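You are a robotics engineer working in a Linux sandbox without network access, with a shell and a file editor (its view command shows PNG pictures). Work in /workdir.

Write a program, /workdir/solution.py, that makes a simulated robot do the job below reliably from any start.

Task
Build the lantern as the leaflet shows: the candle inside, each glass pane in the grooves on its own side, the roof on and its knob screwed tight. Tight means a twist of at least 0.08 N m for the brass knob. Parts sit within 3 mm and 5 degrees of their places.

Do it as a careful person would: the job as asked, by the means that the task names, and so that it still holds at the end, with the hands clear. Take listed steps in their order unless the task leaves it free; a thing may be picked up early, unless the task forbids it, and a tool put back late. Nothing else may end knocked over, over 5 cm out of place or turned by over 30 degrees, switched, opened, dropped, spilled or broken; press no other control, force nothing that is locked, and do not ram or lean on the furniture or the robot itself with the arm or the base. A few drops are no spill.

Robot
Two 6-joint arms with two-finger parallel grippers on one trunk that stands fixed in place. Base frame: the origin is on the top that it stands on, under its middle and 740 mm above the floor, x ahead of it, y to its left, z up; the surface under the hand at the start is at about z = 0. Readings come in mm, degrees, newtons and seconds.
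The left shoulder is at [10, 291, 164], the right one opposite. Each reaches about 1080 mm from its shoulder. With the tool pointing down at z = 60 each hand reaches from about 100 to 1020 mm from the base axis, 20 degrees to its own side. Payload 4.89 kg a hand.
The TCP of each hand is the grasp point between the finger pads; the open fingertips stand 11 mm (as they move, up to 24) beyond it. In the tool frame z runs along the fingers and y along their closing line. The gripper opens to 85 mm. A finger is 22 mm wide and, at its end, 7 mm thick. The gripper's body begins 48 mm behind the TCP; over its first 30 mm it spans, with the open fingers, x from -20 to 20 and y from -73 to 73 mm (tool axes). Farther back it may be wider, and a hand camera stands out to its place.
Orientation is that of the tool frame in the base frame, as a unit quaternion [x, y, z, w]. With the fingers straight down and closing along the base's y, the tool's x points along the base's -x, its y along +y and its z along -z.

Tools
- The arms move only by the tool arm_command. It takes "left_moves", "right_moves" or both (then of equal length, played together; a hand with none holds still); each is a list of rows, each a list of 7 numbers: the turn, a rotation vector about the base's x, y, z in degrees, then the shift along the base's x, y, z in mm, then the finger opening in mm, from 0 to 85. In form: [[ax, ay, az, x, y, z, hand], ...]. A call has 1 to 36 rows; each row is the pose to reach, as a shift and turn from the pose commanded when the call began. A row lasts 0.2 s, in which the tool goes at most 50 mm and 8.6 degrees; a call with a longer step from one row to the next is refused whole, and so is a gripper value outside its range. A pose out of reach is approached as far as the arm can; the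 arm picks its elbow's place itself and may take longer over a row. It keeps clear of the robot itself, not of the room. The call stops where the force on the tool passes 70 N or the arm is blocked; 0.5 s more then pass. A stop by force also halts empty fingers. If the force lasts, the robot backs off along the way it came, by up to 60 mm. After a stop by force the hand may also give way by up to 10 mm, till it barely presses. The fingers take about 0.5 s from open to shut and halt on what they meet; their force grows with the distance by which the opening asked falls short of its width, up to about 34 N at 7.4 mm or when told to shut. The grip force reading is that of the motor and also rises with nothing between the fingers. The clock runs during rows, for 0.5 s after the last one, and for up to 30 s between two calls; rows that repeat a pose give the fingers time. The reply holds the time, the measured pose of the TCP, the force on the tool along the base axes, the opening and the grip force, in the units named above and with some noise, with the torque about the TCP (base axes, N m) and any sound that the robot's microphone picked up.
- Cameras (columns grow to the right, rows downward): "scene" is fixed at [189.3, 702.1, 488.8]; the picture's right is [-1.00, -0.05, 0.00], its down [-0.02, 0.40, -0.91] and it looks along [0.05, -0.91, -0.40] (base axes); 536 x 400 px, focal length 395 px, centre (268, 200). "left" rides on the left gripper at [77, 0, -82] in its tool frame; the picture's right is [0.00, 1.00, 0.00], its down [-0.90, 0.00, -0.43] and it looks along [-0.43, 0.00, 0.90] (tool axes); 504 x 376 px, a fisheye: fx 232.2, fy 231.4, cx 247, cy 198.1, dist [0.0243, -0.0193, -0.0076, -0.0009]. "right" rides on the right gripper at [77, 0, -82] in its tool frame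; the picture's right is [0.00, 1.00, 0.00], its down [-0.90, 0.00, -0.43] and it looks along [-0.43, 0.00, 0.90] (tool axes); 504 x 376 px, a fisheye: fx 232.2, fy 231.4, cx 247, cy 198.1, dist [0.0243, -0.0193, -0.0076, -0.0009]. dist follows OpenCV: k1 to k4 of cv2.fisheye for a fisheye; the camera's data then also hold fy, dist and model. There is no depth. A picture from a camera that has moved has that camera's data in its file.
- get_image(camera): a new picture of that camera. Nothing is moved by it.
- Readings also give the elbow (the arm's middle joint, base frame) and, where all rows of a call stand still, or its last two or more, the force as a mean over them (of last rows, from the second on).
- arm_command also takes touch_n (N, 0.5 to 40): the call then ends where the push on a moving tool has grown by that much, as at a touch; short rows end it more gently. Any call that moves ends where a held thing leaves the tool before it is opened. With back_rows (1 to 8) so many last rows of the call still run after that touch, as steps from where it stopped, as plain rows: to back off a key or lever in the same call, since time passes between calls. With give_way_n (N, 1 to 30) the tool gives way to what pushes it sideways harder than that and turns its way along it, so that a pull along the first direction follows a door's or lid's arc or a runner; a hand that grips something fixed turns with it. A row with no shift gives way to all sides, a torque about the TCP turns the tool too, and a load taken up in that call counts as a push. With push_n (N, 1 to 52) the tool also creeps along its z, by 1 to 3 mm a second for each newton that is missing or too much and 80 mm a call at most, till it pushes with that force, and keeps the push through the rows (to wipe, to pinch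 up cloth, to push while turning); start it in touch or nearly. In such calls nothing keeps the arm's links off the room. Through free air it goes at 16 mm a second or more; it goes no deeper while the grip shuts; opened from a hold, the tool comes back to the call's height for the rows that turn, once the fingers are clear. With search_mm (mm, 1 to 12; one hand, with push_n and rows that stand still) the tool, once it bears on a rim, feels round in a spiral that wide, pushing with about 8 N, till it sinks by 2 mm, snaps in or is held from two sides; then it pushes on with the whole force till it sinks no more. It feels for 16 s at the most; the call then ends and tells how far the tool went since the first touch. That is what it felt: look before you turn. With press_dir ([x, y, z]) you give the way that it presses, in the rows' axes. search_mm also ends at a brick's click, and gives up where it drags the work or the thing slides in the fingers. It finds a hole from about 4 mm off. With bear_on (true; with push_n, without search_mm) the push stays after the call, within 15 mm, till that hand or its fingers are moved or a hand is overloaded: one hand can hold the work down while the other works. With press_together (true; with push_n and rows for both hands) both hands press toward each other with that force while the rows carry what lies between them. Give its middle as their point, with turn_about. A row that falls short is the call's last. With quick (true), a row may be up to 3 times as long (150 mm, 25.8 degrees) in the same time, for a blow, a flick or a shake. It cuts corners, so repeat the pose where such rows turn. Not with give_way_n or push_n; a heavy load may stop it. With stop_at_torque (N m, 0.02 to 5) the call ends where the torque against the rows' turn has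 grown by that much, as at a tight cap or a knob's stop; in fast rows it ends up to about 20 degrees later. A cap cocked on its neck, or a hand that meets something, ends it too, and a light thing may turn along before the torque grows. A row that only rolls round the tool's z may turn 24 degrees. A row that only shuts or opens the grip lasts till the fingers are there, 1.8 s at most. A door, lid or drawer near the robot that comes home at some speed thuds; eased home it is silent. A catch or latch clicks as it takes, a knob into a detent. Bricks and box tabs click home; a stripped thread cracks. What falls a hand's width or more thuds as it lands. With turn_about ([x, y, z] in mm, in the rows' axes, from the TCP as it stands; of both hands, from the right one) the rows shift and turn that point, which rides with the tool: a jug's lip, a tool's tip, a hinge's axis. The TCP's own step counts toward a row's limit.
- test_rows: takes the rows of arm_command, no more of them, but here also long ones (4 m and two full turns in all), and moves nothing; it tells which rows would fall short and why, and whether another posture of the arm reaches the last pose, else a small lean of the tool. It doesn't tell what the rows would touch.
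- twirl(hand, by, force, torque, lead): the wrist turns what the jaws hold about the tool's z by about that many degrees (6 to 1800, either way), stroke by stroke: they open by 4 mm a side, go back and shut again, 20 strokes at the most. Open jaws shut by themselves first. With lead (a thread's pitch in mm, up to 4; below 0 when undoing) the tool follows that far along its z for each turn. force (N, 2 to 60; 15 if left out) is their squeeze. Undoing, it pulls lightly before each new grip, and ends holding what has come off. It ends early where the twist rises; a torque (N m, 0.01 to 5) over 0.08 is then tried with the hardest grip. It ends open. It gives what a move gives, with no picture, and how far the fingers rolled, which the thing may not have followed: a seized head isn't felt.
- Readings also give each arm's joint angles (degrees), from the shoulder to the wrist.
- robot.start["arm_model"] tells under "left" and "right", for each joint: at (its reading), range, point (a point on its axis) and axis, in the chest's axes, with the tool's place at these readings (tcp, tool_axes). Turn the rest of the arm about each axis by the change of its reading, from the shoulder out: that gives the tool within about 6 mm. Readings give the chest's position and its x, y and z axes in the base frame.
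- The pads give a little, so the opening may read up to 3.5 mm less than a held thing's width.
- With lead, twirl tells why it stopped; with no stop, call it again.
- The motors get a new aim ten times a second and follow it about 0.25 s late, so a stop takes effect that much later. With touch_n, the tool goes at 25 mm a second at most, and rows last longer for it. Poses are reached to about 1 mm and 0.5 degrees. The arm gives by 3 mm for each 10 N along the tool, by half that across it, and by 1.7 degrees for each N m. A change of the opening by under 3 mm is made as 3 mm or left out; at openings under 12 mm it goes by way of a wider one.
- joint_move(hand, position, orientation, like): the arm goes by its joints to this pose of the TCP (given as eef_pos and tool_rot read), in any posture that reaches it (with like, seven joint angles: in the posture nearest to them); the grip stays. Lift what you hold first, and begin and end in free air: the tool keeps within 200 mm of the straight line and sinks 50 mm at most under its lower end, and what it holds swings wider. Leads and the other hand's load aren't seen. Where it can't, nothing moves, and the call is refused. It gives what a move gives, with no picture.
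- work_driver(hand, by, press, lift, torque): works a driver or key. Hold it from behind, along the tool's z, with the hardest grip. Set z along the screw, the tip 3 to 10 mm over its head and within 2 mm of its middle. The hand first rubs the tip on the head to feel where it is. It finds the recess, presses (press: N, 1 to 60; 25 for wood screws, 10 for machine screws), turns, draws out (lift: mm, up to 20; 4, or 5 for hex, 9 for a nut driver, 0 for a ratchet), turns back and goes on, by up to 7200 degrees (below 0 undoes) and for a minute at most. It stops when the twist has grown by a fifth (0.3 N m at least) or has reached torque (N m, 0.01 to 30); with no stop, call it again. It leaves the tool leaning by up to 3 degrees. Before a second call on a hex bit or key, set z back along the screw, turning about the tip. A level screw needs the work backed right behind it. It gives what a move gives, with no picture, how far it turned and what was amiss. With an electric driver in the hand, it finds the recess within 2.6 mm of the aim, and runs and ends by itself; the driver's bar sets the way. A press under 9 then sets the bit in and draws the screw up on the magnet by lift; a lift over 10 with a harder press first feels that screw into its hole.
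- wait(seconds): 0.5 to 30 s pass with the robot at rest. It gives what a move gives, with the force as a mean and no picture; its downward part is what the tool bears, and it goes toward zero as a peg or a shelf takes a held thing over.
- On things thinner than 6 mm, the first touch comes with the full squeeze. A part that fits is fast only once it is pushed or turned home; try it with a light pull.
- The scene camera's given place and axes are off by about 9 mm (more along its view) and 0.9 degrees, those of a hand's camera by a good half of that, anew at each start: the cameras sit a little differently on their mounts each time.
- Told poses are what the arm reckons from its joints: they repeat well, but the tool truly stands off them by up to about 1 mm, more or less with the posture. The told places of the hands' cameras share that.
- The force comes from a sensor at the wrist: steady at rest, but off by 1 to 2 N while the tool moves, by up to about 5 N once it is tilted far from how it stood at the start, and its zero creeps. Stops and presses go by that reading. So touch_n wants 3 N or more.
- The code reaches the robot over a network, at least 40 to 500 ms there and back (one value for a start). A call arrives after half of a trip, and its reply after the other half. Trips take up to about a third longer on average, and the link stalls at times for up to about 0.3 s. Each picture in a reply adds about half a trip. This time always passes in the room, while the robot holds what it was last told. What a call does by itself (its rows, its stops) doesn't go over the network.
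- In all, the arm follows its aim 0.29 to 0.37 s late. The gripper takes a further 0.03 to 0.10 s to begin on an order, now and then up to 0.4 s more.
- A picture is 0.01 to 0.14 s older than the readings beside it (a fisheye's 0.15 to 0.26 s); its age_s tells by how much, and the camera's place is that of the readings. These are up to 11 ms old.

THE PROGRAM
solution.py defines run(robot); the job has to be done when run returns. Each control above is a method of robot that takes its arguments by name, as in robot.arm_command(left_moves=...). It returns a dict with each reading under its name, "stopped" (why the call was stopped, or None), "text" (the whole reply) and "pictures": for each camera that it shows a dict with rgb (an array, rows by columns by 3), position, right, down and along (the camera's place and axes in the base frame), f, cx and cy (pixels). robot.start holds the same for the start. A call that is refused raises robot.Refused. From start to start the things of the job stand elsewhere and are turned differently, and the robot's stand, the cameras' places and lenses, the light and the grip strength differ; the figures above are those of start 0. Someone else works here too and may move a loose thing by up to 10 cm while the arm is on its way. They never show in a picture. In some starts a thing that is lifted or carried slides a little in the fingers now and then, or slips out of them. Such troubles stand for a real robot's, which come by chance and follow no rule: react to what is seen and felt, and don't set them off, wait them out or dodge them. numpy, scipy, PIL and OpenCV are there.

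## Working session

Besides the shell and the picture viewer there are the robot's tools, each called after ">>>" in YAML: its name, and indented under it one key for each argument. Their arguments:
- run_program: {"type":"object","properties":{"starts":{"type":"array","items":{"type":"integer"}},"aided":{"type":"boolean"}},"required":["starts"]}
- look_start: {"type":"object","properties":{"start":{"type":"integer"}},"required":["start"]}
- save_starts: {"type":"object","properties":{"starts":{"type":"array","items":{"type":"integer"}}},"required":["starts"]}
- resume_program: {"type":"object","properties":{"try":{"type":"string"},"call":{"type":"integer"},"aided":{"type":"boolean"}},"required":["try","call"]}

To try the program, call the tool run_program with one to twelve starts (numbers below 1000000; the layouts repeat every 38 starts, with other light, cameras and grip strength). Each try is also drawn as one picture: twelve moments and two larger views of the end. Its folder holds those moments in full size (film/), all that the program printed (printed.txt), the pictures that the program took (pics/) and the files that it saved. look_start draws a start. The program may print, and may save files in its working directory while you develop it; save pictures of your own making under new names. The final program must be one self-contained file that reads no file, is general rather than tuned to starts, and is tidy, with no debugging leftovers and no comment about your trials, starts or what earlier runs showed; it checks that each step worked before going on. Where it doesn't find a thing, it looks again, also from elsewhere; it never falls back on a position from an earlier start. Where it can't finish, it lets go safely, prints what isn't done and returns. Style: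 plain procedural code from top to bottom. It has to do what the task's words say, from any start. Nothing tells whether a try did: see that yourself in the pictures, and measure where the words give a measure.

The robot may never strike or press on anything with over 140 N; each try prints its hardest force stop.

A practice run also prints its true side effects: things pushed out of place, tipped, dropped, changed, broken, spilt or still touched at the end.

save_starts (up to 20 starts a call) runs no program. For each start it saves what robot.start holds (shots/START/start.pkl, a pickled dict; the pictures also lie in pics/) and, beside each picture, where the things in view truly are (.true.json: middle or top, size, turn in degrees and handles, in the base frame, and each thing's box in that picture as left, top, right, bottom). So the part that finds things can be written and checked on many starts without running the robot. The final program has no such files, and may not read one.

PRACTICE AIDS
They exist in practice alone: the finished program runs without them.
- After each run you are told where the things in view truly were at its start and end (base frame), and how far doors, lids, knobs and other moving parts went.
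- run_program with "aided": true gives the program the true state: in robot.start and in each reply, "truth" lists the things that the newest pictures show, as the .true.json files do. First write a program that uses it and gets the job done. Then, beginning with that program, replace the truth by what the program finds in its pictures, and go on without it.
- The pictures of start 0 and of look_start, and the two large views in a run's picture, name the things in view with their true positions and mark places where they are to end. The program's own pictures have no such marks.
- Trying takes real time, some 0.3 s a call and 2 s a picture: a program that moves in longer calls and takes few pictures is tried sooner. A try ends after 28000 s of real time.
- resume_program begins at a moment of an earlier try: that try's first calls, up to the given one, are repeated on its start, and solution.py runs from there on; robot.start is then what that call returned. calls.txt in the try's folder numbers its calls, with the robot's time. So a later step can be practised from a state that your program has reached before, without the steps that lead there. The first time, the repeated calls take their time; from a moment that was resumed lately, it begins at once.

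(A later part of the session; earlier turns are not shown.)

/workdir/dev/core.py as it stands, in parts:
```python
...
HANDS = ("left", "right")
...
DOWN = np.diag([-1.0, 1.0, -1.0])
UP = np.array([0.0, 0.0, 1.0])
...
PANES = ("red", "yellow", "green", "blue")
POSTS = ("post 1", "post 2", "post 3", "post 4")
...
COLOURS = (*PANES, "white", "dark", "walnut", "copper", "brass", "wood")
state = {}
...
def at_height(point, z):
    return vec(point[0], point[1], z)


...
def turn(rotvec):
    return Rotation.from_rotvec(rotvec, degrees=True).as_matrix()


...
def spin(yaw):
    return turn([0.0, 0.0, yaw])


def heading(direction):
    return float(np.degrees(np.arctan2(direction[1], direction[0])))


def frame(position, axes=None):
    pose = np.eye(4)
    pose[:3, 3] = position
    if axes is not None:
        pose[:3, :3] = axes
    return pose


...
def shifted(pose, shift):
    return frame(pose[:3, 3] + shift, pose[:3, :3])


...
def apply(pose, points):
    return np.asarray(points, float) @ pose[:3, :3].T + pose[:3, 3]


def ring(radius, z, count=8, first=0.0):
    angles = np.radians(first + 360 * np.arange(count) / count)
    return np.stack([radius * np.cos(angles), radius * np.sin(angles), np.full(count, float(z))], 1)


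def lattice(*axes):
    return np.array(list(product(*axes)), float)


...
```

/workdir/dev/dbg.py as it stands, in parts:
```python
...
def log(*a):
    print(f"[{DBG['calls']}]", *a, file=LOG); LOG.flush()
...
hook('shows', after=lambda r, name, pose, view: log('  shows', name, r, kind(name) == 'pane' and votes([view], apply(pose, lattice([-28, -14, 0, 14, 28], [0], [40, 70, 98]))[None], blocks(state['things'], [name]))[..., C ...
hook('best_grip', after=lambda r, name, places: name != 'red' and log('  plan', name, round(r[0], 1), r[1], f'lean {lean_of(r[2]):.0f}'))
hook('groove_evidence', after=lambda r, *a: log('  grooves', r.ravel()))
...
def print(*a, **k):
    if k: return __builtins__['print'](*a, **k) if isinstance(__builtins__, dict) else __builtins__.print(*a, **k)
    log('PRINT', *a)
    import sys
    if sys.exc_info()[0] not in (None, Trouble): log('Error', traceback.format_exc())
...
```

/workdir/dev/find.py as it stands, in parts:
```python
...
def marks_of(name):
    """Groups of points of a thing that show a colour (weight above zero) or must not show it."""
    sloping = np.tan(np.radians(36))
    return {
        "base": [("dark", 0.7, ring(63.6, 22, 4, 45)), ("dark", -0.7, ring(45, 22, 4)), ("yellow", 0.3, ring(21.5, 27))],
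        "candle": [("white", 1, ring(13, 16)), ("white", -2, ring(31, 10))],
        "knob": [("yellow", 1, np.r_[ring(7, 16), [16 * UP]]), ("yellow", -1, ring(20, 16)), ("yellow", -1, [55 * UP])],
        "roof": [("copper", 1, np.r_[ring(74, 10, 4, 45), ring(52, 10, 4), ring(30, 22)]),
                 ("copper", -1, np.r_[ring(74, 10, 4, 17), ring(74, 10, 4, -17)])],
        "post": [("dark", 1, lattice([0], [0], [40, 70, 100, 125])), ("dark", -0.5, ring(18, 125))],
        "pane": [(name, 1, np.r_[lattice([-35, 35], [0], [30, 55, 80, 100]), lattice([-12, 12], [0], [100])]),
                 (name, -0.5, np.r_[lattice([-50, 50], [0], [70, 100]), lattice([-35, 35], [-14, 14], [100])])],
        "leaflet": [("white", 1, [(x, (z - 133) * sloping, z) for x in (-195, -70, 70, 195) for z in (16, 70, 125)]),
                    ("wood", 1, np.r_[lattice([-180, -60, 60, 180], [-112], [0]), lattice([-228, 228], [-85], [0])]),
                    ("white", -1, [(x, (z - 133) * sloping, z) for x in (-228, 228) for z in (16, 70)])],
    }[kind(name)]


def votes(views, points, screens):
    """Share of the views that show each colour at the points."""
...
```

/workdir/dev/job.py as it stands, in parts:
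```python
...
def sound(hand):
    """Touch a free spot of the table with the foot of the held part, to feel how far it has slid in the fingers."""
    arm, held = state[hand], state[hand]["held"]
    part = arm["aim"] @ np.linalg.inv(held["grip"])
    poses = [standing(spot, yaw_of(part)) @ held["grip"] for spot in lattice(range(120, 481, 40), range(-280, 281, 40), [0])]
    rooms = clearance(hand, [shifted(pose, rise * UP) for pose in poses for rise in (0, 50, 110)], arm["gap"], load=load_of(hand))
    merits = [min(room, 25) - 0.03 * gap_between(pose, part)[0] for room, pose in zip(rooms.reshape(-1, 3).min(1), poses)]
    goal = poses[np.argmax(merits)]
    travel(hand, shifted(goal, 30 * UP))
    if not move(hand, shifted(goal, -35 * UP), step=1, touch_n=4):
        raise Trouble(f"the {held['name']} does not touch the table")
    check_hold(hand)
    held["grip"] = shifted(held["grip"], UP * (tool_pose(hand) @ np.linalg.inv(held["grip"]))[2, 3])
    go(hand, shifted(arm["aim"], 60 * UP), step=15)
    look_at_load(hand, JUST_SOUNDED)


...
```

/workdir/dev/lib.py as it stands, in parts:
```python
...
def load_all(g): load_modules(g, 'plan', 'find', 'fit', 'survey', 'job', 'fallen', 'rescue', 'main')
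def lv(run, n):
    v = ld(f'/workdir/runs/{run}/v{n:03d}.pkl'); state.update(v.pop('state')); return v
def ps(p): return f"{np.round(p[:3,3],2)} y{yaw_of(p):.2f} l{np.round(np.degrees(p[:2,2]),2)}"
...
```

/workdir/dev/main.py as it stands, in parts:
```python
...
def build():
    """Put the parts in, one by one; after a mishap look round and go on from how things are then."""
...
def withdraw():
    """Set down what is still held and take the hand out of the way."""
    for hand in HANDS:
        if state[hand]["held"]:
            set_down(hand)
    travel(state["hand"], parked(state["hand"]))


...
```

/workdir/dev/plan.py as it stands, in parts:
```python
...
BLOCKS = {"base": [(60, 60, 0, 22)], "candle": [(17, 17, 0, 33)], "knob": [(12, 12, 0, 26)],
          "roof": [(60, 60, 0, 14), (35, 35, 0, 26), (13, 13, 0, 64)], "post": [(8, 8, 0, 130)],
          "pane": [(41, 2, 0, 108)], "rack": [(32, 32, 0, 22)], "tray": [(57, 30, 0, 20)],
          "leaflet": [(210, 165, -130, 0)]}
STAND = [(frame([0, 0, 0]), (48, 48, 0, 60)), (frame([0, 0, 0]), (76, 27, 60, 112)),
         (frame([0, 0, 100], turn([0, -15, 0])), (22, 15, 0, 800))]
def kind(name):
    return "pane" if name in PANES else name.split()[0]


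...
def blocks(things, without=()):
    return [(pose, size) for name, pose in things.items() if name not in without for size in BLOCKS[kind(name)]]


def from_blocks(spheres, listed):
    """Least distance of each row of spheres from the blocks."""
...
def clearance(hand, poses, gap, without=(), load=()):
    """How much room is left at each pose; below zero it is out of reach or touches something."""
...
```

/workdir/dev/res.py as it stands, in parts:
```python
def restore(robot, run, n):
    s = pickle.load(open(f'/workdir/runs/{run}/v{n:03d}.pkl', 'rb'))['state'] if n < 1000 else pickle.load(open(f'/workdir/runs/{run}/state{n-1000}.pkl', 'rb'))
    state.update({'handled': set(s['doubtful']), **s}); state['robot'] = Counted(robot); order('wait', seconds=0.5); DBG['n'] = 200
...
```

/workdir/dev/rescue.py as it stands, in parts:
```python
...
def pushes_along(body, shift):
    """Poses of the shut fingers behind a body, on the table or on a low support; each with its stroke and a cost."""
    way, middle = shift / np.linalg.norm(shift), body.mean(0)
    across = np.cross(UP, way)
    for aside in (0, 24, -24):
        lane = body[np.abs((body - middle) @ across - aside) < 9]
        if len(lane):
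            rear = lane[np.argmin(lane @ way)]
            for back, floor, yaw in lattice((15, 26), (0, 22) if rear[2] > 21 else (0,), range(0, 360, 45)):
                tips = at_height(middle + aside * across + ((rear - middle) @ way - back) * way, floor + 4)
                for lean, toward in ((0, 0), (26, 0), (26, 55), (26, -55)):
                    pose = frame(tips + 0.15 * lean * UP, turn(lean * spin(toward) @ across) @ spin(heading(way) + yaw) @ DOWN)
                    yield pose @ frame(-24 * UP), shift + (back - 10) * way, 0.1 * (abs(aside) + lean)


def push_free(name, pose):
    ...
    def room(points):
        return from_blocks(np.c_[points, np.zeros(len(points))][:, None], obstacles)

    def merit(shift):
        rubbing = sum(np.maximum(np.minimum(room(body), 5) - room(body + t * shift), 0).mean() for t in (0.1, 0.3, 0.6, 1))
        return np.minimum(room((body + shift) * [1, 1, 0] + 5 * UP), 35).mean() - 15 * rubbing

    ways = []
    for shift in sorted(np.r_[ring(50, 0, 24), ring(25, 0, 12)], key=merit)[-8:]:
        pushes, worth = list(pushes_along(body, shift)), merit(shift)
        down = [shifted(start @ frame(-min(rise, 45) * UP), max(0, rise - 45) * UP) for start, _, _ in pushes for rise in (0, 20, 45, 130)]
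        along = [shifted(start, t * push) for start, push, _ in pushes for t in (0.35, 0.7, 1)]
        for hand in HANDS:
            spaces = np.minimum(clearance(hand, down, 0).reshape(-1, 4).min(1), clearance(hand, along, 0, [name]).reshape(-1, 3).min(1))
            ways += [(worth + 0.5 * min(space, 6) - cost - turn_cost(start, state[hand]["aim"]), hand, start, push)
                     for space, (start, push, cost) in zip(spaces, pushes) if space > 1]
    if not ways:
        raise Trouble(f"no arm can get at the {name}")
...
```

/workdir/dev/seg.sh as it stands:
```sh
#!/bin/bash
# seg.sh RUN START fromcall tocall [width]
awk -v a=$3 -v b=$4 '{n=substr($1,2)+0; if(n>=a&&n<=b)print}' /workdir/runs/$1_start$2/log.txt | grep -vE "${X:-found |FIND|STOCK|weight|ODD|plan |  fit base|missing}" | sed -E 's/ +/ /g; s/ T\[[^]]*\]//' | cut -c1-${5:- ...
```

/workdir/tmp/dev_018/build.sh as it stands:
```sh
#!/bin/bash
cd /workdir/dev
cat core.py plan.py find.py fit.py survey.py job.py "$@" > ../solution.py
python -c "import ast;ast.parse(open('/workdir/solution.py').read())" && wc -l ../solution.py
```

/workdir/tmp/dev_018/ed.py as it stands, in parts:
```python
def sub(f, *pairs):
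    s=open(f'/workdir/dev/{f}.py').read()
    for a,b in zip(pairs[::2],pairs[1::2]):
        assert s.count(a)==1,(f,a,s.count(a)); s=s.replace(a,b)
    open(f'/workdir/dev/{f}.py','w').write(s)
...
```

```bash
cd /workdir; grep -E "dragged|STOP" runs/062_start229/log.txt | cut -c1-200 | tail -12; sed -n '1256,1263p' runs/062_start229/calls.txt | cut -c1-300; cat dev/plan.py
```

```text
[583]   dragged l t1121.2 p[300.0, 96.3, 74.5] F[-0.4, -1.0, 0.0] T[0.13, -0.07, 0.04] gap 0.0
[648]   dragged r t1273.6 p[326.4, 82.6, 75.1] F[0.1, -0.3, 0.2] T[0.03, 0.0, -0.01] gap 0.0
[1262]   dragged r t2315.6 p[332.9, 1.1, 92.9] F[0.6, -1.3, -0.8] T[0.16, 0.11, -0.12] gap 0.0
[1324]   dragged r t2441.6 p[345.0, -11.1, 92.6] F[0.1, -0.6, -0.6] T[0.08, 0.06, -0.08] gap 0.0
[1391]   dragged r t2572.0 p[343.1, 0.7, 74.8] F[0.3, -0.3, -0.6] T[0.06, 0.06, -0.06] gap 0.0
[1454]   dragged r t2695.4 p[331.4, 5.2, 74.3] F[0.5, -0.6, -0.3] T[0.12, 0.08, -0.11] gap 0.0
[1517]   dragged r t2817.8 p[330.3, 6.4, 74.7] F[0.3, -0.8, 0.1] T[0.18, 0.03, -0.09] gap 0.0
[1578]   dragged l t2932.7 p[339.3, -9.7, 77.7] F[-0.4, -1.2, 1.6] T[0.21, -0.13, -0.01] gap 0.0
[1643]   dragged r t3066.5 p[330.3, 3.4, 75.1] F[0.4, -1.4, -0.2] T[0.2, 0.07, -0.11] gap 0.0
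[1705]   dragged r t3190.2 p[338.2, -10.6, 92.4] F[0.4, -1.0, -0.4] T[0.15, 0.1, -0.12] gap 0.0
[1771]   dragged r t3319.1 p[339.6, -9.9, 92.3] F[0.0, -0.5, -0.5] T[0.09, 0.03, -0.06] gap 0.0
1256 2293.3 s arm_command
1257 2297.6 s arm_command
1258 2298.9 s arm_command
1259 2303.2 s arm_command
1260 2309.2 s arm_command
1261 2313.1 s arm_command
1262 2315.6 s arm_command
1263 2317.3 s wait

# ---------------------------------------------------------------- keeping clear

BLOCKS = {"base": [(60, 60, 0, 22)], "candle": [(17, 17, 0, 33)], "knob": [(12, 12, 0, 26)],
          "roof": [(60, 60, 0, 14), (35, 35, 0, 26), (13, 13, 0, 64)], "post": [(8, 8, 0, 130)],
          "pane": [(41, 2, 0, 108)], "rack": [(32, 32, 0, 22)], "tray": [(57, 30, 0, 20)],
          "leaflet": [(210, 165, -130, 0)]}
STAND = [(frame([0, 0, 0]), (48, 48, 0, 60)), (frame([0, 0, 0]), (76, 27, 60, 112)),
         (frame([0, 0, 100], turn([0, -15, 0])), (22, 15, 0, 800))]


def kind(name):
    return "pane" if name in PANES else name.split()[0]


def arm_points(hand, poses):
    """Shoulder, elbow, wrist points and sideways direction for tool poses, and how far inside its range the arm is."""
    side, shoulder = SIDE[hand], state[hand]["shoulder"]
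    along = poses[:, :3, 2]
    wrist = poses[:, :3, 3] - 242 * along
    offset = wrist - shoulder
    radius = np.hypot(offset[:, 0], offset[:, 1])
    azimuth = np.arctan2(offset[:, 1], offset[:, 0]) + side * np.arcsin(np.minimum(1, 134 / radius))
    ahead = np.stack([np.cos(azimuth), np.sin(azimuth), 0 * azimuth], 1)
    inward = side * np.cross(ahead, UP)
    link = side * np.cross(inward, along)
    bent = np.linalg.norm(link, axis=1)
    link /= bent[:, None] + 1e-9
    forearm = wrist - 100 * link - 134 * inward
    span = np.linalg.norm(forearm - shoulder, axis=1)
    rise = np.arctan2(forearm[:, 2] - shoulder[2], ((forearm - shoulder) * ahead).sum(1))
    rise += np.arccos(np.clip((span ** 2 + 425 ** 2 - 392 ** 2) / (850 * span), -1, 1))
    elbow = shoulder + 425 * (np.cos(rise)[:, None] * ahead + np.sin(rise)[:, None] * UP)
    roll = np.degrees(np.arccos(np.clip(-(poses[:, :3, 0] * link).sum(1), -1, 1)))
    slack = np.min([radius - 155, 812 - span, span - 150, 3 * (171 - roll), 200 * (bent - 0.55),
                    3 * (110 - np.degrees(np.abs(azimuth)))], 0)
    return shoulder + 0 * elbow, elbow, forearm, wrist, inward, slack


def beads(a, b, radius, count):
    """Spheres (x, y, z, radius) strung from a to b."""
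    centres = np.stack([a + (b - a) * t for t in np.linspace(0, 1, count)], -2)
    return np.concatenate([centres, np.full(centres.shape[:-1] + (1,), float(radius))], -1)


def hand_spheres(gap):
    tips = 24 - 13 * (gap / 85) ** 2
    spheres = [(0, 0, -122, 40), (0, 0, -160, 42), (0, 0, -200, 42), (80, 0, -88, 27), (52, 0, -120, 20), (0, 0, -70, 22)]
    spheres += [(-44, y, -96, 20) for y in (-18, 0, 18)]
    for side in (-1, 1):
        spheres += [(x, side * (gap / 2 + 5), tips - 6, 6) for x in (-6, 6)]
        spheres += [(x, side * (gap / 2 + 8), tips - 18, 8) for x in (-4, 4)]
        spheres += [(0, side * (gap / 2 + 12), -18, 14), (0, side * (gap / 4 + 33), -45, 19), (0, side * 45, -72, 22),
                    (0, side * 22, -85, 24)]
    return np.array(spheres, float)


def arm_spheres(hand, poses, gap, load=()):
    """Spheres around the shoulder, the rest of the arm and the hand with its load, and the arm's slack."""
    shoulder, elbow, forearm, wrist, inward, slack = arm_points(hand, poses)
    upper = np.concatenate([beads(shoulder - 120 * UP, shoulder, 68, 4),
                            beads(shoulder + 55 * inward, shoulder + 165 * inward, 62, 4),
                            beads(shoulder + 138 * inward, elbow + 138 * inward, 54, 9)], 1)
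    lower = np.concatenate([beads(elbow + 20 * inward, elbow + 150 * inward, 58, 3), beads(elbow, forearm, 46, 9),
                            beads(forearm, forearm + 134 * inward, 46, 4), beads(forearm + 134 * inward, wrist, 46, 3)], 1)
    pieces = [hand_spheres(gap)] + ([np.array(load)] if len(load) else [])
    tool = np.concatenate([np.broadcast_to(piece, (len(poses), *piece.shape[-2:])) for piece in pieces], 1)
    tool[..., :3] = np.einsum("nij,nkj->nki", poses[:, :3, :3], tool[..., :3]) + poses[:, None, :3, 3]
    return upper, lower, tool, slack


def blocks(things, without=()):
    return [(pose, size) for name, pose in things.items() if name not in without for size in BLOCKS[kind(name)]]


def from_blocks(spheres, listed):
    """Least distance of each row of spheres from the blocks."""
    least = np.full(spheres.shape[:-1], np.inf)
    for pose, (x, y, low, high) in listed:
        local = (spheres[..., :3] - pose[:3, 3]) @ pose[:3, :3] - [0, 0, (low + high) / 2]
        least = np.minimum(least, np.linalg.norm(np.maximum(np.abs(local) - [x, y, (high - low) / 2], 0), axis=-1))
    return (least - spheres[..., 3]).min(-1)


def from_spheres(a, b):
    apart = np.linalg.norm(a[:, :, None, :3] - b[:, None, :, :3], axis=-1)
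    return (apart - a[:, :, None, 3] - b[:, None, :, 3]).min((1, 2))


def clearance(hand, poses, gap, without=(), load=()):
    """How much room is left at each pose; below zero it is out of reach or touches something."""
    upper, lower, tool, slack = arm_spheres(hand, np.array(poses), gap, load)
    other = state[OTHER[hand]]
    pose, opening, margin = (other["aim"], other["gap"], 0) if other["held"] else (parked(OTHER[hand]), 85, 20)
    neighbour = np.concatenate(arm_spheres(OTHER[hand], pose[None], opening)[:3], 1)
    arm = np.concatenate([upper[:, 4:], lower], 1)
    bulk = np.concatenate([lower, tool[:, tool[0, :, 3] > 10]], 1)
    return np.min([slack, (bulk[..., 2] - bulk[..., 3]).min(1), from_blocks(arm, blocks(state["things"]) + STAND) - 4,
                   from_blocks(tool, blocks(state["things"], without) + STAND),
                   from_spheres(tool, upper) - 18, from_spheres(np.concatenate([arm, tool], 1), neighbour) - margin], 0)


def corners_of(listed):
    """The corners of blocks and the middles of their upper and lower edges."""
    return np.concatenate([apply(pose, lattice([-x, 0, x], [-y, 0, y], [low, high])) for pose, (x, y, low, high) in listed])


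def load_spheres(name, grip):
    corners = corners_of(blocks({name: np.linalg.inv(grip)}))
    return np.c_[corners, np.full(len(corners), 5.0)]


def hang_of(pose, load):
    """How far the fingers or their load reach below the tool."""
    return max([26.0] + [-(pose[:3, :3] @ sphere[:3])[2] for sphere in load])


def travel_height(hang):
    """Height of the tool at which what hangs below it passes over all the parts."""
    return corners_of(blocks(state["things"], ["leaflet"]) + STAND[:2])[:, 2].max() + 28 + hang


def load_of(hand):
    held = state[hand]["held"]
    return load_spheres(held["name"], held["grip"]) if held else ()


def swing(start, goal, vias, extra):
    """Poses along straight legs, the tool turning about the vertical the short way plus extra degrees."""
    angle = wrap(heading(goal[:3, 1]) - heading(start[:3, 1])) + extra
    rest = turn_of(spin(-angle) @ goal[:3, :3] @ start[:3, :3].T)
    corners = np.array([start[:3, 3], *vias, goal[:3, 3]])
    marks = np.r_[0, np.cumsum(np.linalg.norm(np.diff(corners, axis=0), axis=1) + 1e-6)]
    count = 1 + int(max(marks[-1] / 38, (abs(angle) + np.linalg.norm(rest)) / 7.5))
    return [frame([np.interp(t * marks[-1], marks, corners[:, k]) for k in range(3)],
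                  spin(angle * t) @ turn(rest * t) @ start[:3, :3]) for t in np.linspace(0, 1, count + 1)]


def travel(hand, goal, gap=None):
    """Go up, over everything and down to the goal by the route that leaves most room."""
    arm = state[hand]
    if gap_between(goal, parked(hand))[0] > 10:
        make_way_for(hand)
    if np.linalg.norm((goal - arm["aim"])[:2, 3]) < 6 and gap_between(goal, arm["aim"])[1] < 5:
        return go(hand, goal, gap=gap)
    load = load_of(hand)
    level = travel_height(max(hang_of(arm["aim"], load), hang_of(goal, load)))
    routes = []
    for height in (level, level + 70, level + 150):
        for vias in ([], [(320, 0)], [(280, 120 * SIDE[hand])], [(330, -150 * SIDE[hand])], [(430, 150 * SIDE[hand])]):
            for extra in (0, 360, -360):
                path = swing(raised(arm["aim"], height), raised(goal, height), [at_height(v, height) for v in vias], extra)
                room = clearance(hand, path, max(arm["gap"], gap or 0), load=load)
                cost = 0.05 * len(path) + 0.01 * (height - level) + 0.1 * np.maximum(-room, 0).sum()
                routes.append((min(room.min(), 15) - cost, room, path))
        if max(route[1].min() for route in routes) > 8:
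            break
    _, room, path = max(routes, key=lambda route: route[0])
    if room.min() < min(-6, max(-16, min(room[0], room[-1]) - 2)):
        raise Trouble(f"no free way for the {hand} arm")
    go(hand, path[0], rest=0)
    go(hand, *path[1:], goal, gap=gap)


def parked(hand):
    return pointing_down([190, 170 * SIDE[hand], 640], 0)


def make_way_for(hand):
    other = OTHER[hand]
    if not state[other]["held"] and gap_between(state[other]["aim"], parked(other))[0] > 10:
        travel(other, parked(other))
```

```bash
cd /workdir; cat dev/res.py dev/y.py dev/ed.py dev/build.sh; cat dev/lib.py
```

```text
def restore(robot, run, n):
    s = pickle.load(open(f'/workdir/runs/{run}/v{n:03d}.pkl', 'rb'))['state'] if n < 1000 else pickle.load(open(f'/workdir/runs/{run}/state{n-1000}.pkl', 'rb'))
    state.update({'handled': set(s['doubtful']), **s}); state['robot'] = Counted(robot); order('wait', seconds=0.5); DBG['n'] = 200
def tr(h, tag, *names):
    r = state['robot'].get_image(camera=h)
    log(tag, brief(h), [(t['name'], t['centre'], t['yaw'], t['tilt']) for t in r['truth'] if any(n in t['name'] for n in names)])
MODE='B'
def run(robot):
    try:
        restore(robot,'056_start182',39); h='left'
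        origin=state[h]['aim']
        order('wait',seconds=0.6); tr(h,'gripped','post holder')
        if MODE=='B':
            part=origin @ np.linalg.inv(state[h]['held']['grip'])
            for a in (3,-3,1.5,-1.5,0):
                go(h, moved(origin,part,[0,0,0],[0,0,a]),rest=2); tr(h,f'twist {a}','post holder')
        for z in (4,8,16,24,40):
            go(h,shifted(origin,z*UP),step=4,rest=0)
            for k in range(2):
                order('wait',seconds=0.6); log(z,brief(h))
            tr(h,f'up {z}','post holder')
    except Exception: log('END crash',traceback.format_exc())
def sub(f, *pairs):
    s=open(f'/workdir/dev/{f}.py').read()
    for a,b in zip(pairs[::2],pairs[1::2]):
        assert s.count(a)==1,(f,a,s.count(a)); s=s.replace(a,b)
    open(f'/workdir/dev/{f}.py','w').write(s)
def func(f, name, new):
    import re
    s=open(f'/workdir/dev/{f}.py').read()
    a=s.index(f'def {name}(')
    m=re.search(r'\n\n\n(?=\S)', s[a:])
    b=a+m.start()+1 if m else len(s)
    open(f'/workdir/dev/{f}.py','w').write(s[:a]+new.strip('\n')+'\n'+s[b:] if new.strip() else s[:a]+s[b+2:])
#!/bin/bash
cd /workdir/dev
cat core.py plan.py find.py fit.py survey.py job.py fallen.py rescue.py main.py "$@" > ../solution.py
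python -c "import ast;ast.parse(open('/workdir/solution.py').read())" && wc -l ../solution.py
import sys, pickle, json, glob
sys.path.insert(0, '/workdir/dev')
from core import *
from PIL import Image
np.set_printoptions(suppress=True, linewidth=200, precision=2)
def ld(f): return pickle.load(open(f, 'rb'))
def save(im, name='a'): Image.fromarray(np.clip(im, 0, 255).astype(np.uint8)).save(f'/workdir/tmp/{name}.png')
def tile(ims, cols):
    ims = [i if i.ndim == 3 else np.dstack([i] * 3) for i in ims]
    h = max(i.shape[0] for i in ims); w = max(i.shape[1] for i in ims)
    W = np.zeros((h * ((len(ims) + cols - 1) // cols), w * cols, 3), np.uint8)
    for k, i in enumerate(ims): W[k // cols * h:k // cols * h + i.shape[0], k % cols * w:k % cols * w + i.shape[1]] = np.clip(i, 0, 255)
    return W
def zoom(view, centre, half, s=6, pts=(), colour=(0, 255, 0)):
    c = np.round(project(view, centre)).astype(int)
    M = np.array([[s, 0, (half - c[0]) * s], [0, s, (half - c[1]) * s]], float)
    im = cv2.warpAffine(view['rgb'], M, (2 * half * s, 2 * half * s), flags=cv2.INTER_CUBIC)
    for p in (project(view, pts) if len(pts) else []):
        q = M @ np.r_[p, 1]
        if abs(q).max() < 1e4: cv2.circle(im, tuple(np.round(q * 16).astype(int)), 16, colour, -1, cv2.LINE_AA, 4)
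    return im
def things(s):
    seen = {}
    for f in glob.glob(f'/workdir/shots/{s}/pics/*.true.json'):
        d = json.load(open(f))
        for t in (d if isinstance(d, list) else d.get('things', d)):
            seen[(t['name'], tuple(t['centre']))] = t
    return [t for k, t in sorted(seen.items())]
def load_modules(g, *names):
    for f in names: exec(open(f'/workdir/dev/{f}.py').read(), g)
def fitpic(k=0, half=None, s=None, size=400):
    views, seen, pose, values = state['last_fit']
    view, pts, pix, nrm = seen[k]
    m = project(view, apply(pose, pts)); c = (m.min(0) + m.max(0)) / 2
    half = half or np.ptp(m, axis=0).max() / 2 + 8; s = size / 2 / half
    M = np.array([[s, 0, (half - c[0]) * s], [0, s, (half - c[1]) * s]], float)
    im = cv2.warpAffine(view['rgb'], M, (size, size), flags=cv2.INTER_CUBIC)
    for P, col in ((pix, (255, 0, 255)), (m, (0, 255, 0))):
        for p in P: cv2.circle(im, tuple(np.round(M @ np.r_[p, 1] * 16).astype(int)), 10, col, -1, cv2.LINE_AA, 4)
    return im
def load_all(g): load_modules(g, 'plan', 'find', 'fit', 'survey', 'job', 'fallen', 'rescue', 'main')
def lv(run, n):
    v = ld(f'/workdir/runs/{run}/v{n:03d}.pkl'); state.update(v.pop('state')); return v
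def ps(p): return f"{np.round(p[:3,3],2)} y{yaw_of(p):.2f} l{np.round(np.degrees(p[:2,2]),2)}"
def gam(im, g=0.65): return 255 * (np.clip(im, 0, 255) / 255.) ** g
```

```bash
cd /workdir/dev; python - <<'E'
from ed import *
sub('rescue','''    for aside in (0, 24, -24):
        lane''','''    for aside in (0, 24, -24) if np.ptp(body @ across) > 60 else (0,):
        lane''')
E
cat > y.py <<'E'
def run(robot):
    try:
        restore(robot,'062_start229',2235)
        build(); withdraw(); log('END ok', state['tight'])
    except Exception: log('END crash',traceback.format_exc())
E
./build.sh dbg.py res.py y.py; sed -n '1230,1237p' ../runs/062_start229/calls.txt
```

```text
1974 ../solution.py
1230 2235.8 s wait
1231 2236.1 s get_image
1232 2237.4 s arm_command
1233 2240.2 s arm_command
1234 2241.4 s wait
1235 2241.6 s get_image
1236 2250.8 s arm_command
1237 2252.9 s arm_command
```

>>> resume_program:
  try: "062_start229"
  call: 1235
  aided: true

```text
start 229: the program ran to its end; ended at 3436 s after 650 calls; force stops 0; side effects: none; picture: runs/063_start229/film.png
truly, at the start (base frame, mm): lantern base middle [231.0, -83.0, 15.0], turned -30.0 degrees; grooved post middle [403.0, -126.0, 71.0], turned 107.0 degrees; grooved post middle [417.0, -172.0, 71.0], turned -163.0 degrees; grooved post middle [432.0, -217.0, 71.0], turned 107.0 degrees; grooved post middle [446.0, -263.0, 71.0], turned -163.0 degrees; battery candle middle [424.0, -51.0, 17.0], turned -78.0 degrees; glass pane middle [181.0, 72.0, 60.0], turned -84.0 degrees; glass pane middle [301.0, 323.0, 60.0], turned -98.0 degrees; glass pane middle [168.0, 186.0, 60.0], turned -84.0 degrees; glass pane middle [289.0, 209.0, 60.0], turned -98.0 degrees; copper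 roof middle [240.0, -268.0, 32.0], turned -124.0 degrees; brass knob middle [327.0, 77.0, 13.0], turned -52.0 degrees; post holder middle [425.0, -195.0, 11.0], turned -73.0 degrees; lantern leaflet middle [641.0, -62.0, 133.0], turned -93.0 degrees; pane holder middle [295.0, 266.0, 10.0], turned -98.0 degrees
truly, at the end (base frame, mm): lantern base middle [231.0, -83.0, 15.0], turned -30.0 degrees; grooved post middle [293.0, -66.0, 69.0], turned 150.0 degrees; glass pane middle [271.0, -105.0, 76.0], turned -120.0 degrees; copper roof middle [231.0, -83.0, 157.0], turned -120.0 degrees; brass knob middle [311.0, -44.0, 13.0], turned 61.0 degrees
```

```bash
cd /workdir; grep -E "ODD|PRINT|PICK|DRAG|TURN|SPOT|dragged|turned|search|crash|Error|STOP" runs/063_start229/log.txt | cut -c1-200 | awk '!s[$0]++' | head -30
```

```text
[1] SPOT knob [316. -44.  14.] yaw 0 score 0.94
[13]   search knob [201, 202, 203] [313.4 -45.   12.7] tilt 97.1 | err [ 0.2  0.2 -0. ] yaw 0.0 tilt 90
[21]   search knob [201, 202, 203, 204, 205] [314.  -44.7  12.5] tilt 88.7 | err [ 0.7  0.4 -0.6] yaw 0.0 tilt 90
[21] TURN tilt 88.5
[21]   turned False l t2276.7 p[435.7, -101.2, 60.2] F[0.2, -0.7, 0.3] T[0.11, 0.03, 0.03] gap 85.2
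[21] DRAG knob
[21] PRINT At the knob: no arm can get at the knob.
[38]   ODD {'name': 'brass knob', 'centre': [311.0, -44.0, 13.0], 'size': [26.0, 26.0, 26.0], 'yaw': 61.0, 'tilt': 90, 'foot_top_z': [-5.0, 31.0]}
[56]   ODD {'name': 'brass knob', 'centre': [311.0, -44.0, 13.0], 'size': [26.0, 26.0, 26.0], 'yaw': 61.0, 'tilt': 90, 'foot_top_z': [-5.0, 31.0]}
[56] SPOT knob [316. -44.  14.] yaw 0 score 0.93
[70]   search knob [214, 215, 216] [313.6 -45.3  12.7] tilt 95.7 | err [ 0.4 -0.2 -0. ] yaw 0.0 tilt 90
[78]   search knob [214, 215, 216, 217, 218] [313.8 -44.8  12.5] tilt 88.7 | err [ 0.5  0.3 -0.6] yaw 0.0 tilt 90
[78] TURN tilt 87.1
[78]   turned False l t2380.4 p[438.7, -95.5, 60.5] F[0.0, -0.9, 0.7] T[0.1, 0.0, 0.02] gap 85.2
[78] DRAG knob
[78] PRINT At the knob: no arm can get at the knob.
[95]   ODD {'name': 'brass knob', 'centre': [311.0, -44.0, 13.0], 'size': [26.0, 26.0, 26.0], 'yaw': 61.0, 'tilt': 90, 'foot_top_z': [-5.0, 31.0]}
[113]   ODD {'name': 'brass knob', 'centre': [311.0, -44.0, 13.0], 'size': [26.0, 26.0, 26.0], 'yaw': 61.0, 'tilt': 90, 'foot_top_z': [-5.0, 31.0]}
[113] SPOT knob [312. -44.  14.] yaw 0 score 0.91
[127]   search knob [227, 228, 229] [313.9 -45.   12.5] tilt 93.8 | err [ 0.7  0.2 -0.3] yaw 0.0 tilt 90
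[135]   search knob [227, 228, 229, 230, 231] [313.9 -44.4  12.5] tilt 89.5 | err [ 0.6  0.6 -0.6] yaw 0.0 tilt 90
[135] TURN tilt 90.3
[135]   turned False l t2484.7 p[437.0, -98.7, 60.4] F[-0.2, -1.8, 0.4] T[0.25, -0.03, 0.03] gap 85.2
[135] DRAG knob
[135] PRINT At the knob: no arm can get at the knob.
[152]   ODD {'name': 'brass knob', 'centre': [311.0, -44.0, 13.0], 'size': [26.0, 26.0, 26.0], 'yaw': 61.0, 'tilt': 90, 'foot_top_z': [-5.0, 31.0]}
[170]   ODD {'name': 'brass knob', 'centre': [311.0, -44.0, 13.0], 'size': [26.0, 26.0, 26.0], 'yaw': 61.0, 'tilt': 90, 'foot_top_z': [-5.0, 31.0]}
[170] SPOT knob [316. -44.  14.] yaw 0 score 0.94
[184]   search knob [240, 241, 242] [313.9 -44.9  12.7] tilt 95.0 | err [ 0.7  0.3 -0.1] yaw 0.0 tilt 90
[192]   search knob [240, 241, 242, 243, 244] [313.8 -44.5  12.5] tilt 89.0 | err [ 0.6  0.6 -0.6] yaw 0.0 tilt 90
```

```bash
cd /workdir/dev; cat > t.py <<'E'
from lib import *
load_all(globals())
import time
v=lv('063_start229',205); pose=state['things']['knob']; name='knob'
print(ps(state['things']['base']), ps(pose))
x, y, low, high = BLOCKS[kind(name)][0]
body = apply(pose, lattice(np.linspace(-x, x, 2 + x // 6), np.linspace(-y, y, 2 + y // 6), np.linspace(low, high, 12)))
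obstacles = blocks(state["things"], [name]) + STAND
def room(points):
    return from_blocks(np.c_[points, np.zeros(len(points))][:, None], obstacles)
def merit(shift):
    rubbing = sum(np.maximum(np.minimum(room(body), 5) - room(body + t * shift), 0).mean() for t in (0.1, 0.3, 0.6, 1))
    return np.minimum(room((body + shift) * [1, 1, 0] + 5 * UP), 35).mean() - 15 * rubbing
def pushes_along(body, shift, LEANS):
    way, middle = shift / np.linalg.norm(shift), body.mean(0)
    across = np.cross(UP, way)
    for aside in (0,):
        lane = body[np.abs((body - middle) @ across - aside) < 9]
        if len(lane):
            rear = lane[np.argmin(lane @ way)]
            for back, floor, yaw in lattice((15, 26), (0,), range(0, 360, 45)):
                tips = at_height(middle + aside * across + ((rear - middle) @ way - back) * way, floor + 4)
                for lean, toward in LEANS:
                    pose = frame(tips + 0.15 * lean * UP, turn(lean * spin(toward) @ across) @ spin(heading(way) + yaw) @ DOWN)
                    yield pose @ frame(-24 * UP), shift + (back - 10) * way, (lean,toward,yaw,back)
for shift in sorted(np.r_[ring(50, 0, 24), ring(25, 0, 12)], key=merit)[-20:]:
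    out=[]
    for LEANS in ([(0, 0), (26, 0), (26, 55), (26, -55)],[(26,90),(26,-90)],[(33,t) for t in (0,45,-45,90,-90)]):
        pushes=list(pushes_along(body,shift,LEANS))
        down = [shifted(start @ frame(-min(rise, 45) * UP), max(0, rise - 45) * UP) for start, _, _ in pushes for rise in (0, 20, 45, 130)]
        along = [shifted(start, t * push) for start, push, _ in pushes for t in (0.35, 0.7, 1)]
        best=(-99,)
        for hand in HANDS:
            spaces = np.minimum(clearance(hand, down, 0).reshape(-1, 4).min(1), clearance(hand, along, 0, [name]).reshape(-1, 3).min(1))
            best=max(best,(round(spaces.max(),1),hand,tuple(int(q) for q in pushes[spaces.argmax()][2])))
        out.append(best)
    print(round(heading(shift)),round(np.linalg.norm(shift)),round(merit(shift),1),out)
E
PYTHONPATH=.:$PYTHONPATH python t.py
```

```text
[231.55 -83.03   0.  ] y60.04 l[0. 0.] [299.99 -37.37  14.59] y32.41 l[ 49.41 -28.14]
-60 50 15.1 [(np.float64(-4.7), 'right', (26, 55, 135, 15)), (np.float64(0.5), 'right', (26, 90, 315, 26)), (np.float64(1.9), 'right', (33, 90, 315, 26))]
-30 25 21.7 [(np.float64(1.1), 'right', (26, 55, 135, 26)), (np.float64(5.0), 'right', (26, 90, 270, 26)), (np.float64(6.9), 'right', (33, 90, 180, 26))]
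-45 50 23.8 [(np.float64(-1.1), 'right', (26, 55, 135, 26)), (np.float64(2.9), 'left', (26, 90, 270, 26)), (np.float64(4.3), 'right', (33, 90, 0, 26))]
120 25 25.5 [(np.float64(-4.3), 'right', (26, -55, 45, 26)), (np.float64(-0.7), 'left', (26, -90, 90, 26)), (np.float64(1.4), 'right', (33, -90, 0, 26))]
135 50 25.9 [(np.float64(-1.6), 'right', (26, -55, 45, 15)), (np.float64(2.9), 'right', (26, -90, 135, 26)), (np.float64(4.6), 'right', (33, -90, 0, 15))]
0 25 28.3 [(np.float64(-11.7), 'right', (26, 55, 180, 15)), (np.float64(-16.3), 'right', (26, 90, 0, 15)), (np.float64(-6.0), 'right', (33, 45, 0, 15))]
90 25 31.3 [(np.float64(-9.5), 'right', (26, -55, 45, 26)), (np.float64(-6.0), 'right', (26, -90, 225, 15)), (np.float64(-6.0), 'right', (33, -45, 0, 15))]
-30 50 31.6 [(np.float64(1.1), 'right', (26, 55, 135, 26)), (np.float64(5.0), 'right', (26, 90, 270, 26)), (np.float64(6.9), 'right', (33, 90, 0, 26))]
30 25 31.7 [(np.float64(-8.0), 'right', (26, 0, 45, 15)), (np.float64(-20.0), 'right', (26, -90, 135, 15)), (np.float64(-8.0), 'right', (33, 0, 45, 15))]
60 25 32.8 [(np.float64(-10.7), 'right', (26, -55, 270, 15)), (np.float64(-13.3), 'right', (26, -90, 225, 15)), (np.float64(-6.0), 'right', (33, -90, 90, 15))]
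120 50 32.8 [(np.float64(-3.7), 'right', (26, -55, 45, 26)), (np.float64(-0.5), 'right', (26, -90, 135, 26)), (np.float64(0.5), 'right', (33, -90, 0, 15))]
-15 50 34.4 [(np.float64(-6.4), 'right', (26, 55, 315, 15)), (np.float64(-4.2), 'right', (26, 90, 135, 15)), (np.float64(-2.6), 'right', (33, 90, 0, 15))]
0 50 34.9 [(np.float64(-11.7), 'right', (26, 55, 180, 15)), (np.float64(-16.3), 'right', (26, 90, 0, 15)), (np.float64(-6.0), 'right', (33, 45, 0, 15))]
105 50 35.0 [(np.float64(-6.0), 'right', (26, -55, 45, 26)), (np.float64(-4.5), 'right', (26, -90, 135, 26)), (np.float64(-2.9), 'right', (33, -90, 180, 15))]
15 50 35.0 [(np.float64(-15.5), 'right', (26, 55, 90, 15)), (np.float64(-20.0), 'left', (26, 90, 225, 15)), (np.float64(-6.0), 'right', (33, 45, 225, 15))]
30 50 35.0 [(np.float64(-8.0), 'right', (26, 0, 45, 15)), (np.float64(-20.0), 'right', (26, -90, 135, 15)), (np.float64(-8.0), 'right', (33, 0, 45, 15))]
45 50 35.0 [(np.float64(-11.1), 'right', (26, -55, 270, 15)), (np.float64(-20.0), 'right', (26, -90, 90, 15)), (np.float64(-8.0), 'right', (33, 0, 45, 15))]
60 50 35.0 [(np.float64(-10.7), 'right', (26, -55, 270, 15)), (np.float64(-12.5), 'right', (26, -90, 225, 26)), (np.float64(-6.0), 'right', (33, -90, 90, 15))]
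75 50 35.0 [(np.float64(-12.3), 'right', (26, -55, 0, 15)), (np.float64(-7.0), 'right', (26, -90, 225, 15)), (np.float64(-6.0), 'right', (33, -90, 45, 15))]
90 50 35.0 [(np.float64(-8.1), 'right', (26, -55, 45, 26)), (np.float64(-6.0), 'right', (26, -90, 225, 15)), (np.float64(-5.4), 'right', (33, -90, 45, 15))]
```

```bash
cd /workdir/dev; python - <<'E'
from ed import *
sub('rescue','((0, 0), (26, 0), (26, 55), (26, -55))','((0, 0), (26, 0), (26, 55), (26, -55), (30, 90), (30, -90))',
'''    for shift in sorted(np.r_[ring(50, 0, 24), ring(25, 0, 12)], key=merit)[-8:]:
''','''    for rank, shift in enumerate(sorted(np.r_[ring(50, 0, 24), ring(25, 0, 12)], key=merit, reverse=True)[:20]):
        if ways and rank >= 8:
            break
''')
E
./build.sh dbg.py res.py y.py
```

```text
1976 ../solution.py
```

>>> resume_program:
  try: "062_start229"
  call: 1235
  aided: true

```text
start 229: the program ran to its end; ended at 3063 s after 355 calls; force stops 0; side effects: none; picture: runs/064_start229/film.png
truly, at the start (base frame, mm): lantern base middle [231.0, -83.0, 15.0], turned -30.0 degrees; grooved post middle [403.0, -126.0, 71.0], turned 107.0 degrees; grooved post middle [417.0, -172.0, 71.0], turned -163.0 degrees; grooved post middle [432.0, -217.0, 71.0], turned 107.0 degrees; grooved post middle [446.0, -263.0, 71.0], turned -163.0 degrees; battery candle middle [424.0, -51.0, 17.0], turned -78.0 degrees; glass pane middle [181.0, 72.0, 60.0], turned -84.0 degrees; glass pane middle [301.0, 323.0, 60.0], turned -98.0 degrees; glass pane middle [168.0, 186.0, 60.0], turned -84.0 degrees; glass pane middle [289.0, 209.0, 60.0], turned -98.0 degrees; copper roof middle [240.0, -268.0, 32.0], turned -124.0 degrees; brass knob middle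 [327.0, 77.0, 13.0], turned -52.0 degrees; post holder middle [425.0, -195.0, 11.0], turned -73.0 degrees; lantern leaflet middle [641.0, -62.0, 133.0], turned -93.0 degrees; pane holder middle [295.0, 266.0, 10.0], turned -98.0 degrees
truly, at the end (base frame, mm): lantern base middle [231.0, -83.0, 15.0], turned -40.0 degrees; copper roof middle [231.0, -83.0, 157.0], turned -129.0 degrees; brass knob middle [231.0, -83.0, 191.0], turned 65.0 degrees
```

```bash
cd /workdir; grep -E "ODD|PRINT|PICK|DRAG|TURN|dragged|turned|crash|Error|STOP|END|peck" runs/064_start229/log.txt | cut -c1-170 | awk '{k=$0; sub(/^\[[0-9]+\]/,"",k)} !s[k]++' | head -30; echo; X="found |FIND|STOCK|ODD|plan |  fit base|missing|grooves" dev/seg.sh 062 228 0 3000 170 | grep -B8 -A3 "does not touch" | head -60
```

```text
[21] TURN tilt 88.1
[21]   turned False l t2276.7 p[439.8, -92.8, 60.6] F[-0.2, -0.7, 0.3] T[0.11, -0.02, 0.03] gap 85.2
[21] DRAG knob
[27]   dragged l t2308.4 p[321.7, -30.2, 95.2] F[-1.1, -1.5, 1.1] T[0.16, -0.27, -0.05] gap 0.0
[27] PRINT At the knob: the knob had to be pushed into the open.
[44]   ODD {'name': 'brass knob', 'centre': [299.0, -22.0, 13.0], 'size': [26.0, 26.0, 26.0], 'yaw': 89.0, 'tilt': 90, 'foot_top_z': [-2.0, 28.0]}
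[84] TURN tilt 88.3
[84]   turned False l t2410.6 p[365.3, -140.6, 59.9] F[0.9, -1.4, 1.0] T[0.18, 0.12, 0.03] gap 85.2
[89]   dragged l t2435.1 p[318.7, -12.9, 92.8] F[-0.5, -0.8, 1.5] T[0.15, -0.14, 0.0] gap 0.0
[106]   ODD {'name': 'brass knob', 'centre': [339.0, -26.0, 13.0], 'size': [26.0, 26.0, 26.0], 'yaw': 84.0, 'tilt': 90, 'foot_top_z': [-2.0, 28.0]}
[146] TURN tilt 96.2
[157]   turned True l t2565.3 p[366.7, 70.2, 65.7] F[1.5, -1.7, -0.2] T[0.22, 0.2, 0.15] gap 42.8
[157] PRINT At the knob: the knob had to be turned over.
[223] PRINT At the knob: the knob is not where it was.
[312]   peck knob off [ 0.4 -0.2] -> above -0.5 l t2855.2 p[231.4, -82.6, 210.0] F[-0.5, -0.9, 1.5] T[0.12, -0.08, 0.03] gap 25.6
[352] STOP twirl the twist at the wrist rose to the torque asked for
[355] END ok True

[802] fit blue v[150, 151] s2 q[0.51 0.41] d[0.16 0.12 0. ] r[ 0.09 -0. -0. ] [307.29 16.74 6.01] y98.11 l[-1.37 -0.19] | err [ -1. -1.4 -15. ] yaw 0.1 tilt 1
[804] weight -0.7
[808] ends blue v152 d[1.3 0. ] pitch -0.0 | err [ -0.2 -1.9 -15. ] yaw 0.0 tilt 1
[810] weight -0.1
[810] PUT left grip [ 1.5 0. 94.22] y0.00 l[0.09 0. ]
[814] ends blue v153 d[-0. -0.] pitch 0.0 | err [ 0.4 -1.6 -14.8] yaw 0.4 tilt 1
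[818] ends blue v154 d[ -0.6 -28.8] pitch 0.4 | err [ 0.2 -1.4 -44. ] yaw 0.4 tilt 1
[818] SOUND [ 1.36 0.01 123.02] y-0.00 l[-0.31 0. ]
[822] PRINT At the blue: the blue does not touch the table.
[839] PUT left grip [ 1.36 0.01 123.02] y-0.00 l[-0.31 0. ]
[843] ends blue v159 d[0. 1.2] pitch -0.0 | err [ 0.1 -1.4 -42.9] yaw -0.1 tilt 2
[847] ends blue v160 d[-0.3 0. ] pitch 0.2 | err [ 0.4 -1.7 -42.8] yaw 0.4 tilt 2
[847] SOUND [ 1.2 0.01 121.81] y-0.00 l[-0.51 0. ]
[851] PRINT At the blue: the blue does not touch the table.
[852] set down l t1559.8 p[199.2, -78.8, 86.5] F[0.6, 0.7, 0.3] gap 2.9 lean 1 to [305.03 16.43 99.98] y98.11 l[0. 0.]
[891] SPOT blue [260. 12. 30.] yaw 0 score 0.78
[903] search blue [169, 170, 171] [249.6 12.3 16.5] tilt 74.7 | err [-0.4 0.3 1.5] yaw -0.3 tilt 104
```

```bash
cd /workdir/dev; grep -nE '"(red|yellow|green|blue)"|COLOUR_OF|COLOURS.index\(name\)|PANES|\(name, (1|-0.5)' core.py plan.py find.py fit.py survey.py job.py fallen.py rescue.py main.py dbg.py | cut -c1-190
```

```text
core.py:16:PANES = ("red", "yellow", "green", "blue")
core.py:18:PARTS = ("candle", *POSTS, *PANES, "roof", "knob")
core.py:19:COLOURS = (*PANES, "white", "dark", "walnut", "copper", "brass", "wood")
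plan.py:13:    return "pane" if name in PANES else name.split()[0]
find.py:36:        "base": [("dark", 0.7, ring(63.6, 22, 4, 45)), ("dark", -0.7, ring(45, 22, 4)), ("yellow", 0.3, ring(21.5, 27))],
find.py:38:        "knob": [("yellow", 1, np.r_[ring(7, 16), [16 * UP]]), ("yellow", -1, ring(20, 16)), ("yellow", -1, [55 * UP])],
find.py:42:        "pane": [(name, 1, np.r_[lattice([-35, 35], [0], [30, 55, 80, 100]), lattice([-12, 12], [0], [100])]),
find.py:43:                 (name, -0.5, np.r_[lattice([-50, 50], [0], [70, 100]), lattice([-35, 35], [-14, 14], [100])])],
fit.py:89:    channel, sign = {"red": (0, -1), "green": (0, 1), "blue": (2, -1), "yellow": (2, 1), "knob": (2, 1)}[name]
survey.py:65:    loose = [name for name in ("roof", *PANES, *POSTS[::-1], "candle", "knob") if name not in state["built"] and name not in held]
job.py:30:        side = 90 * (PANES.index(name) + (state["first side"] if first_side is None else first_side))
job.py:176:    if name == PANES[0]:
job.py:178:            best_grip(pane, places_of(pane, side))[0] for pane in PANES if pane in things))
job.py:346:        return votes([view], points[None], blocks(state["things"], [name]))[..., COLOURS.index(name)].mean() > 0.12
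fallen.py:4:COLOUR_OF = {"candle": "white", "post": "walnut", "roof": "copper", "knob": "brass"}
fallen.py:37:    colour = COLOUR_OF.get(kind(name), name)
fallen.py:55:    likeness = colour_maps(view)[..., COLOURS.index(COLOUR_OF.get(kind(name), name))]
dbg.py:63:hook('shows', after=lambda r, name, pose, view: log('  shows', name, r, kind(name) == 'pane' and votes([view], apply(pose, lattice([-28, -14, 0, 14, 28], [0], [40, 70, 98]))[None],
```

```bash
cd /workdir/dev; python - <<'E'
from ed import *
sub('core','PANES = ("red", "yellow", "green", "blue")','PANES = ("red pane", "yellow pane", "green pane", "blue pane")',
'COLOURS = (*PANES, "white", "dark", "walnut", "copper", "brass", "wood")\n',
'''COLOURS = ("red", "yellow", "green", "blue", "white", "dark", "walnut", "copper", "brass", "wood")
COLOUR_OF = {"candle": "white", **dict.fromkeys(POSTS, "walnut"), **dict(zip(PANES, COLOURS)), "roof": "copper", "knob": "brass"}
''')
sub('find','''    sloping = np.tan(np.radians(36))
''','''    sloping, tint = np.tan(np.radians(36)), COLOUR_OF.get(name)
''','[(name, 1, np.r_[','[(tint, 1, np.r_[','(name, -0.5, np.r_[','(tint, -0.5, np.r_[')
sub('fit','''{"red": (0, -1), "green": (0, 1), "blue": (2, -1), "yellow": (2, 1), "knob": (2, 1)}[name]''','''{"red": (0, -1), "green": (0, 1), "blue": (2, -1), "yellow": (2, 1), "brass": (2, 1)}[COLOUR_OF[name]]''')
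sub('job','''        return votes([view], points[None], blocks(state["things"], [name]))[..., COLOURS.index(name)].mean() > 0.12''',
'''        return votes([view], points[None], blocks(state["things"], [name]))[..., COLOURS.index(COLOUR_OF[name])].mean() > 0.12''',
'shifted(goal, -35 * UP), step=1','shifted(goal, -55 * UP), step=1')
sub('fallen','COLOUR_OF = {"candle": "white", "post": "walnut", "roof": "copper", "knob": "brass"}\n','',
'colour = COLOUR_OF.get(kind(name), name)','colour = COLOUR_OF[name]','COLOURS.index(COLOUR_OF.get(kind(name), name))','COLOURS.index(COLOUR_OF[name])')
sub('dbg','COLOURS.index(name)','COLOURS.index(COLOUR_OF[name])',"name != 'red'","name != 'red pane'")
E
grep -n "name.split\|name\[" core.py plan.py find.py fit.py survey.py job.py fallen.py rescue.py main.py; ./build.sh dbg.py
```

```text
plan.py:13:    return "pane" if name in PANES else name.split()[0]
1965 ../solution.py
```

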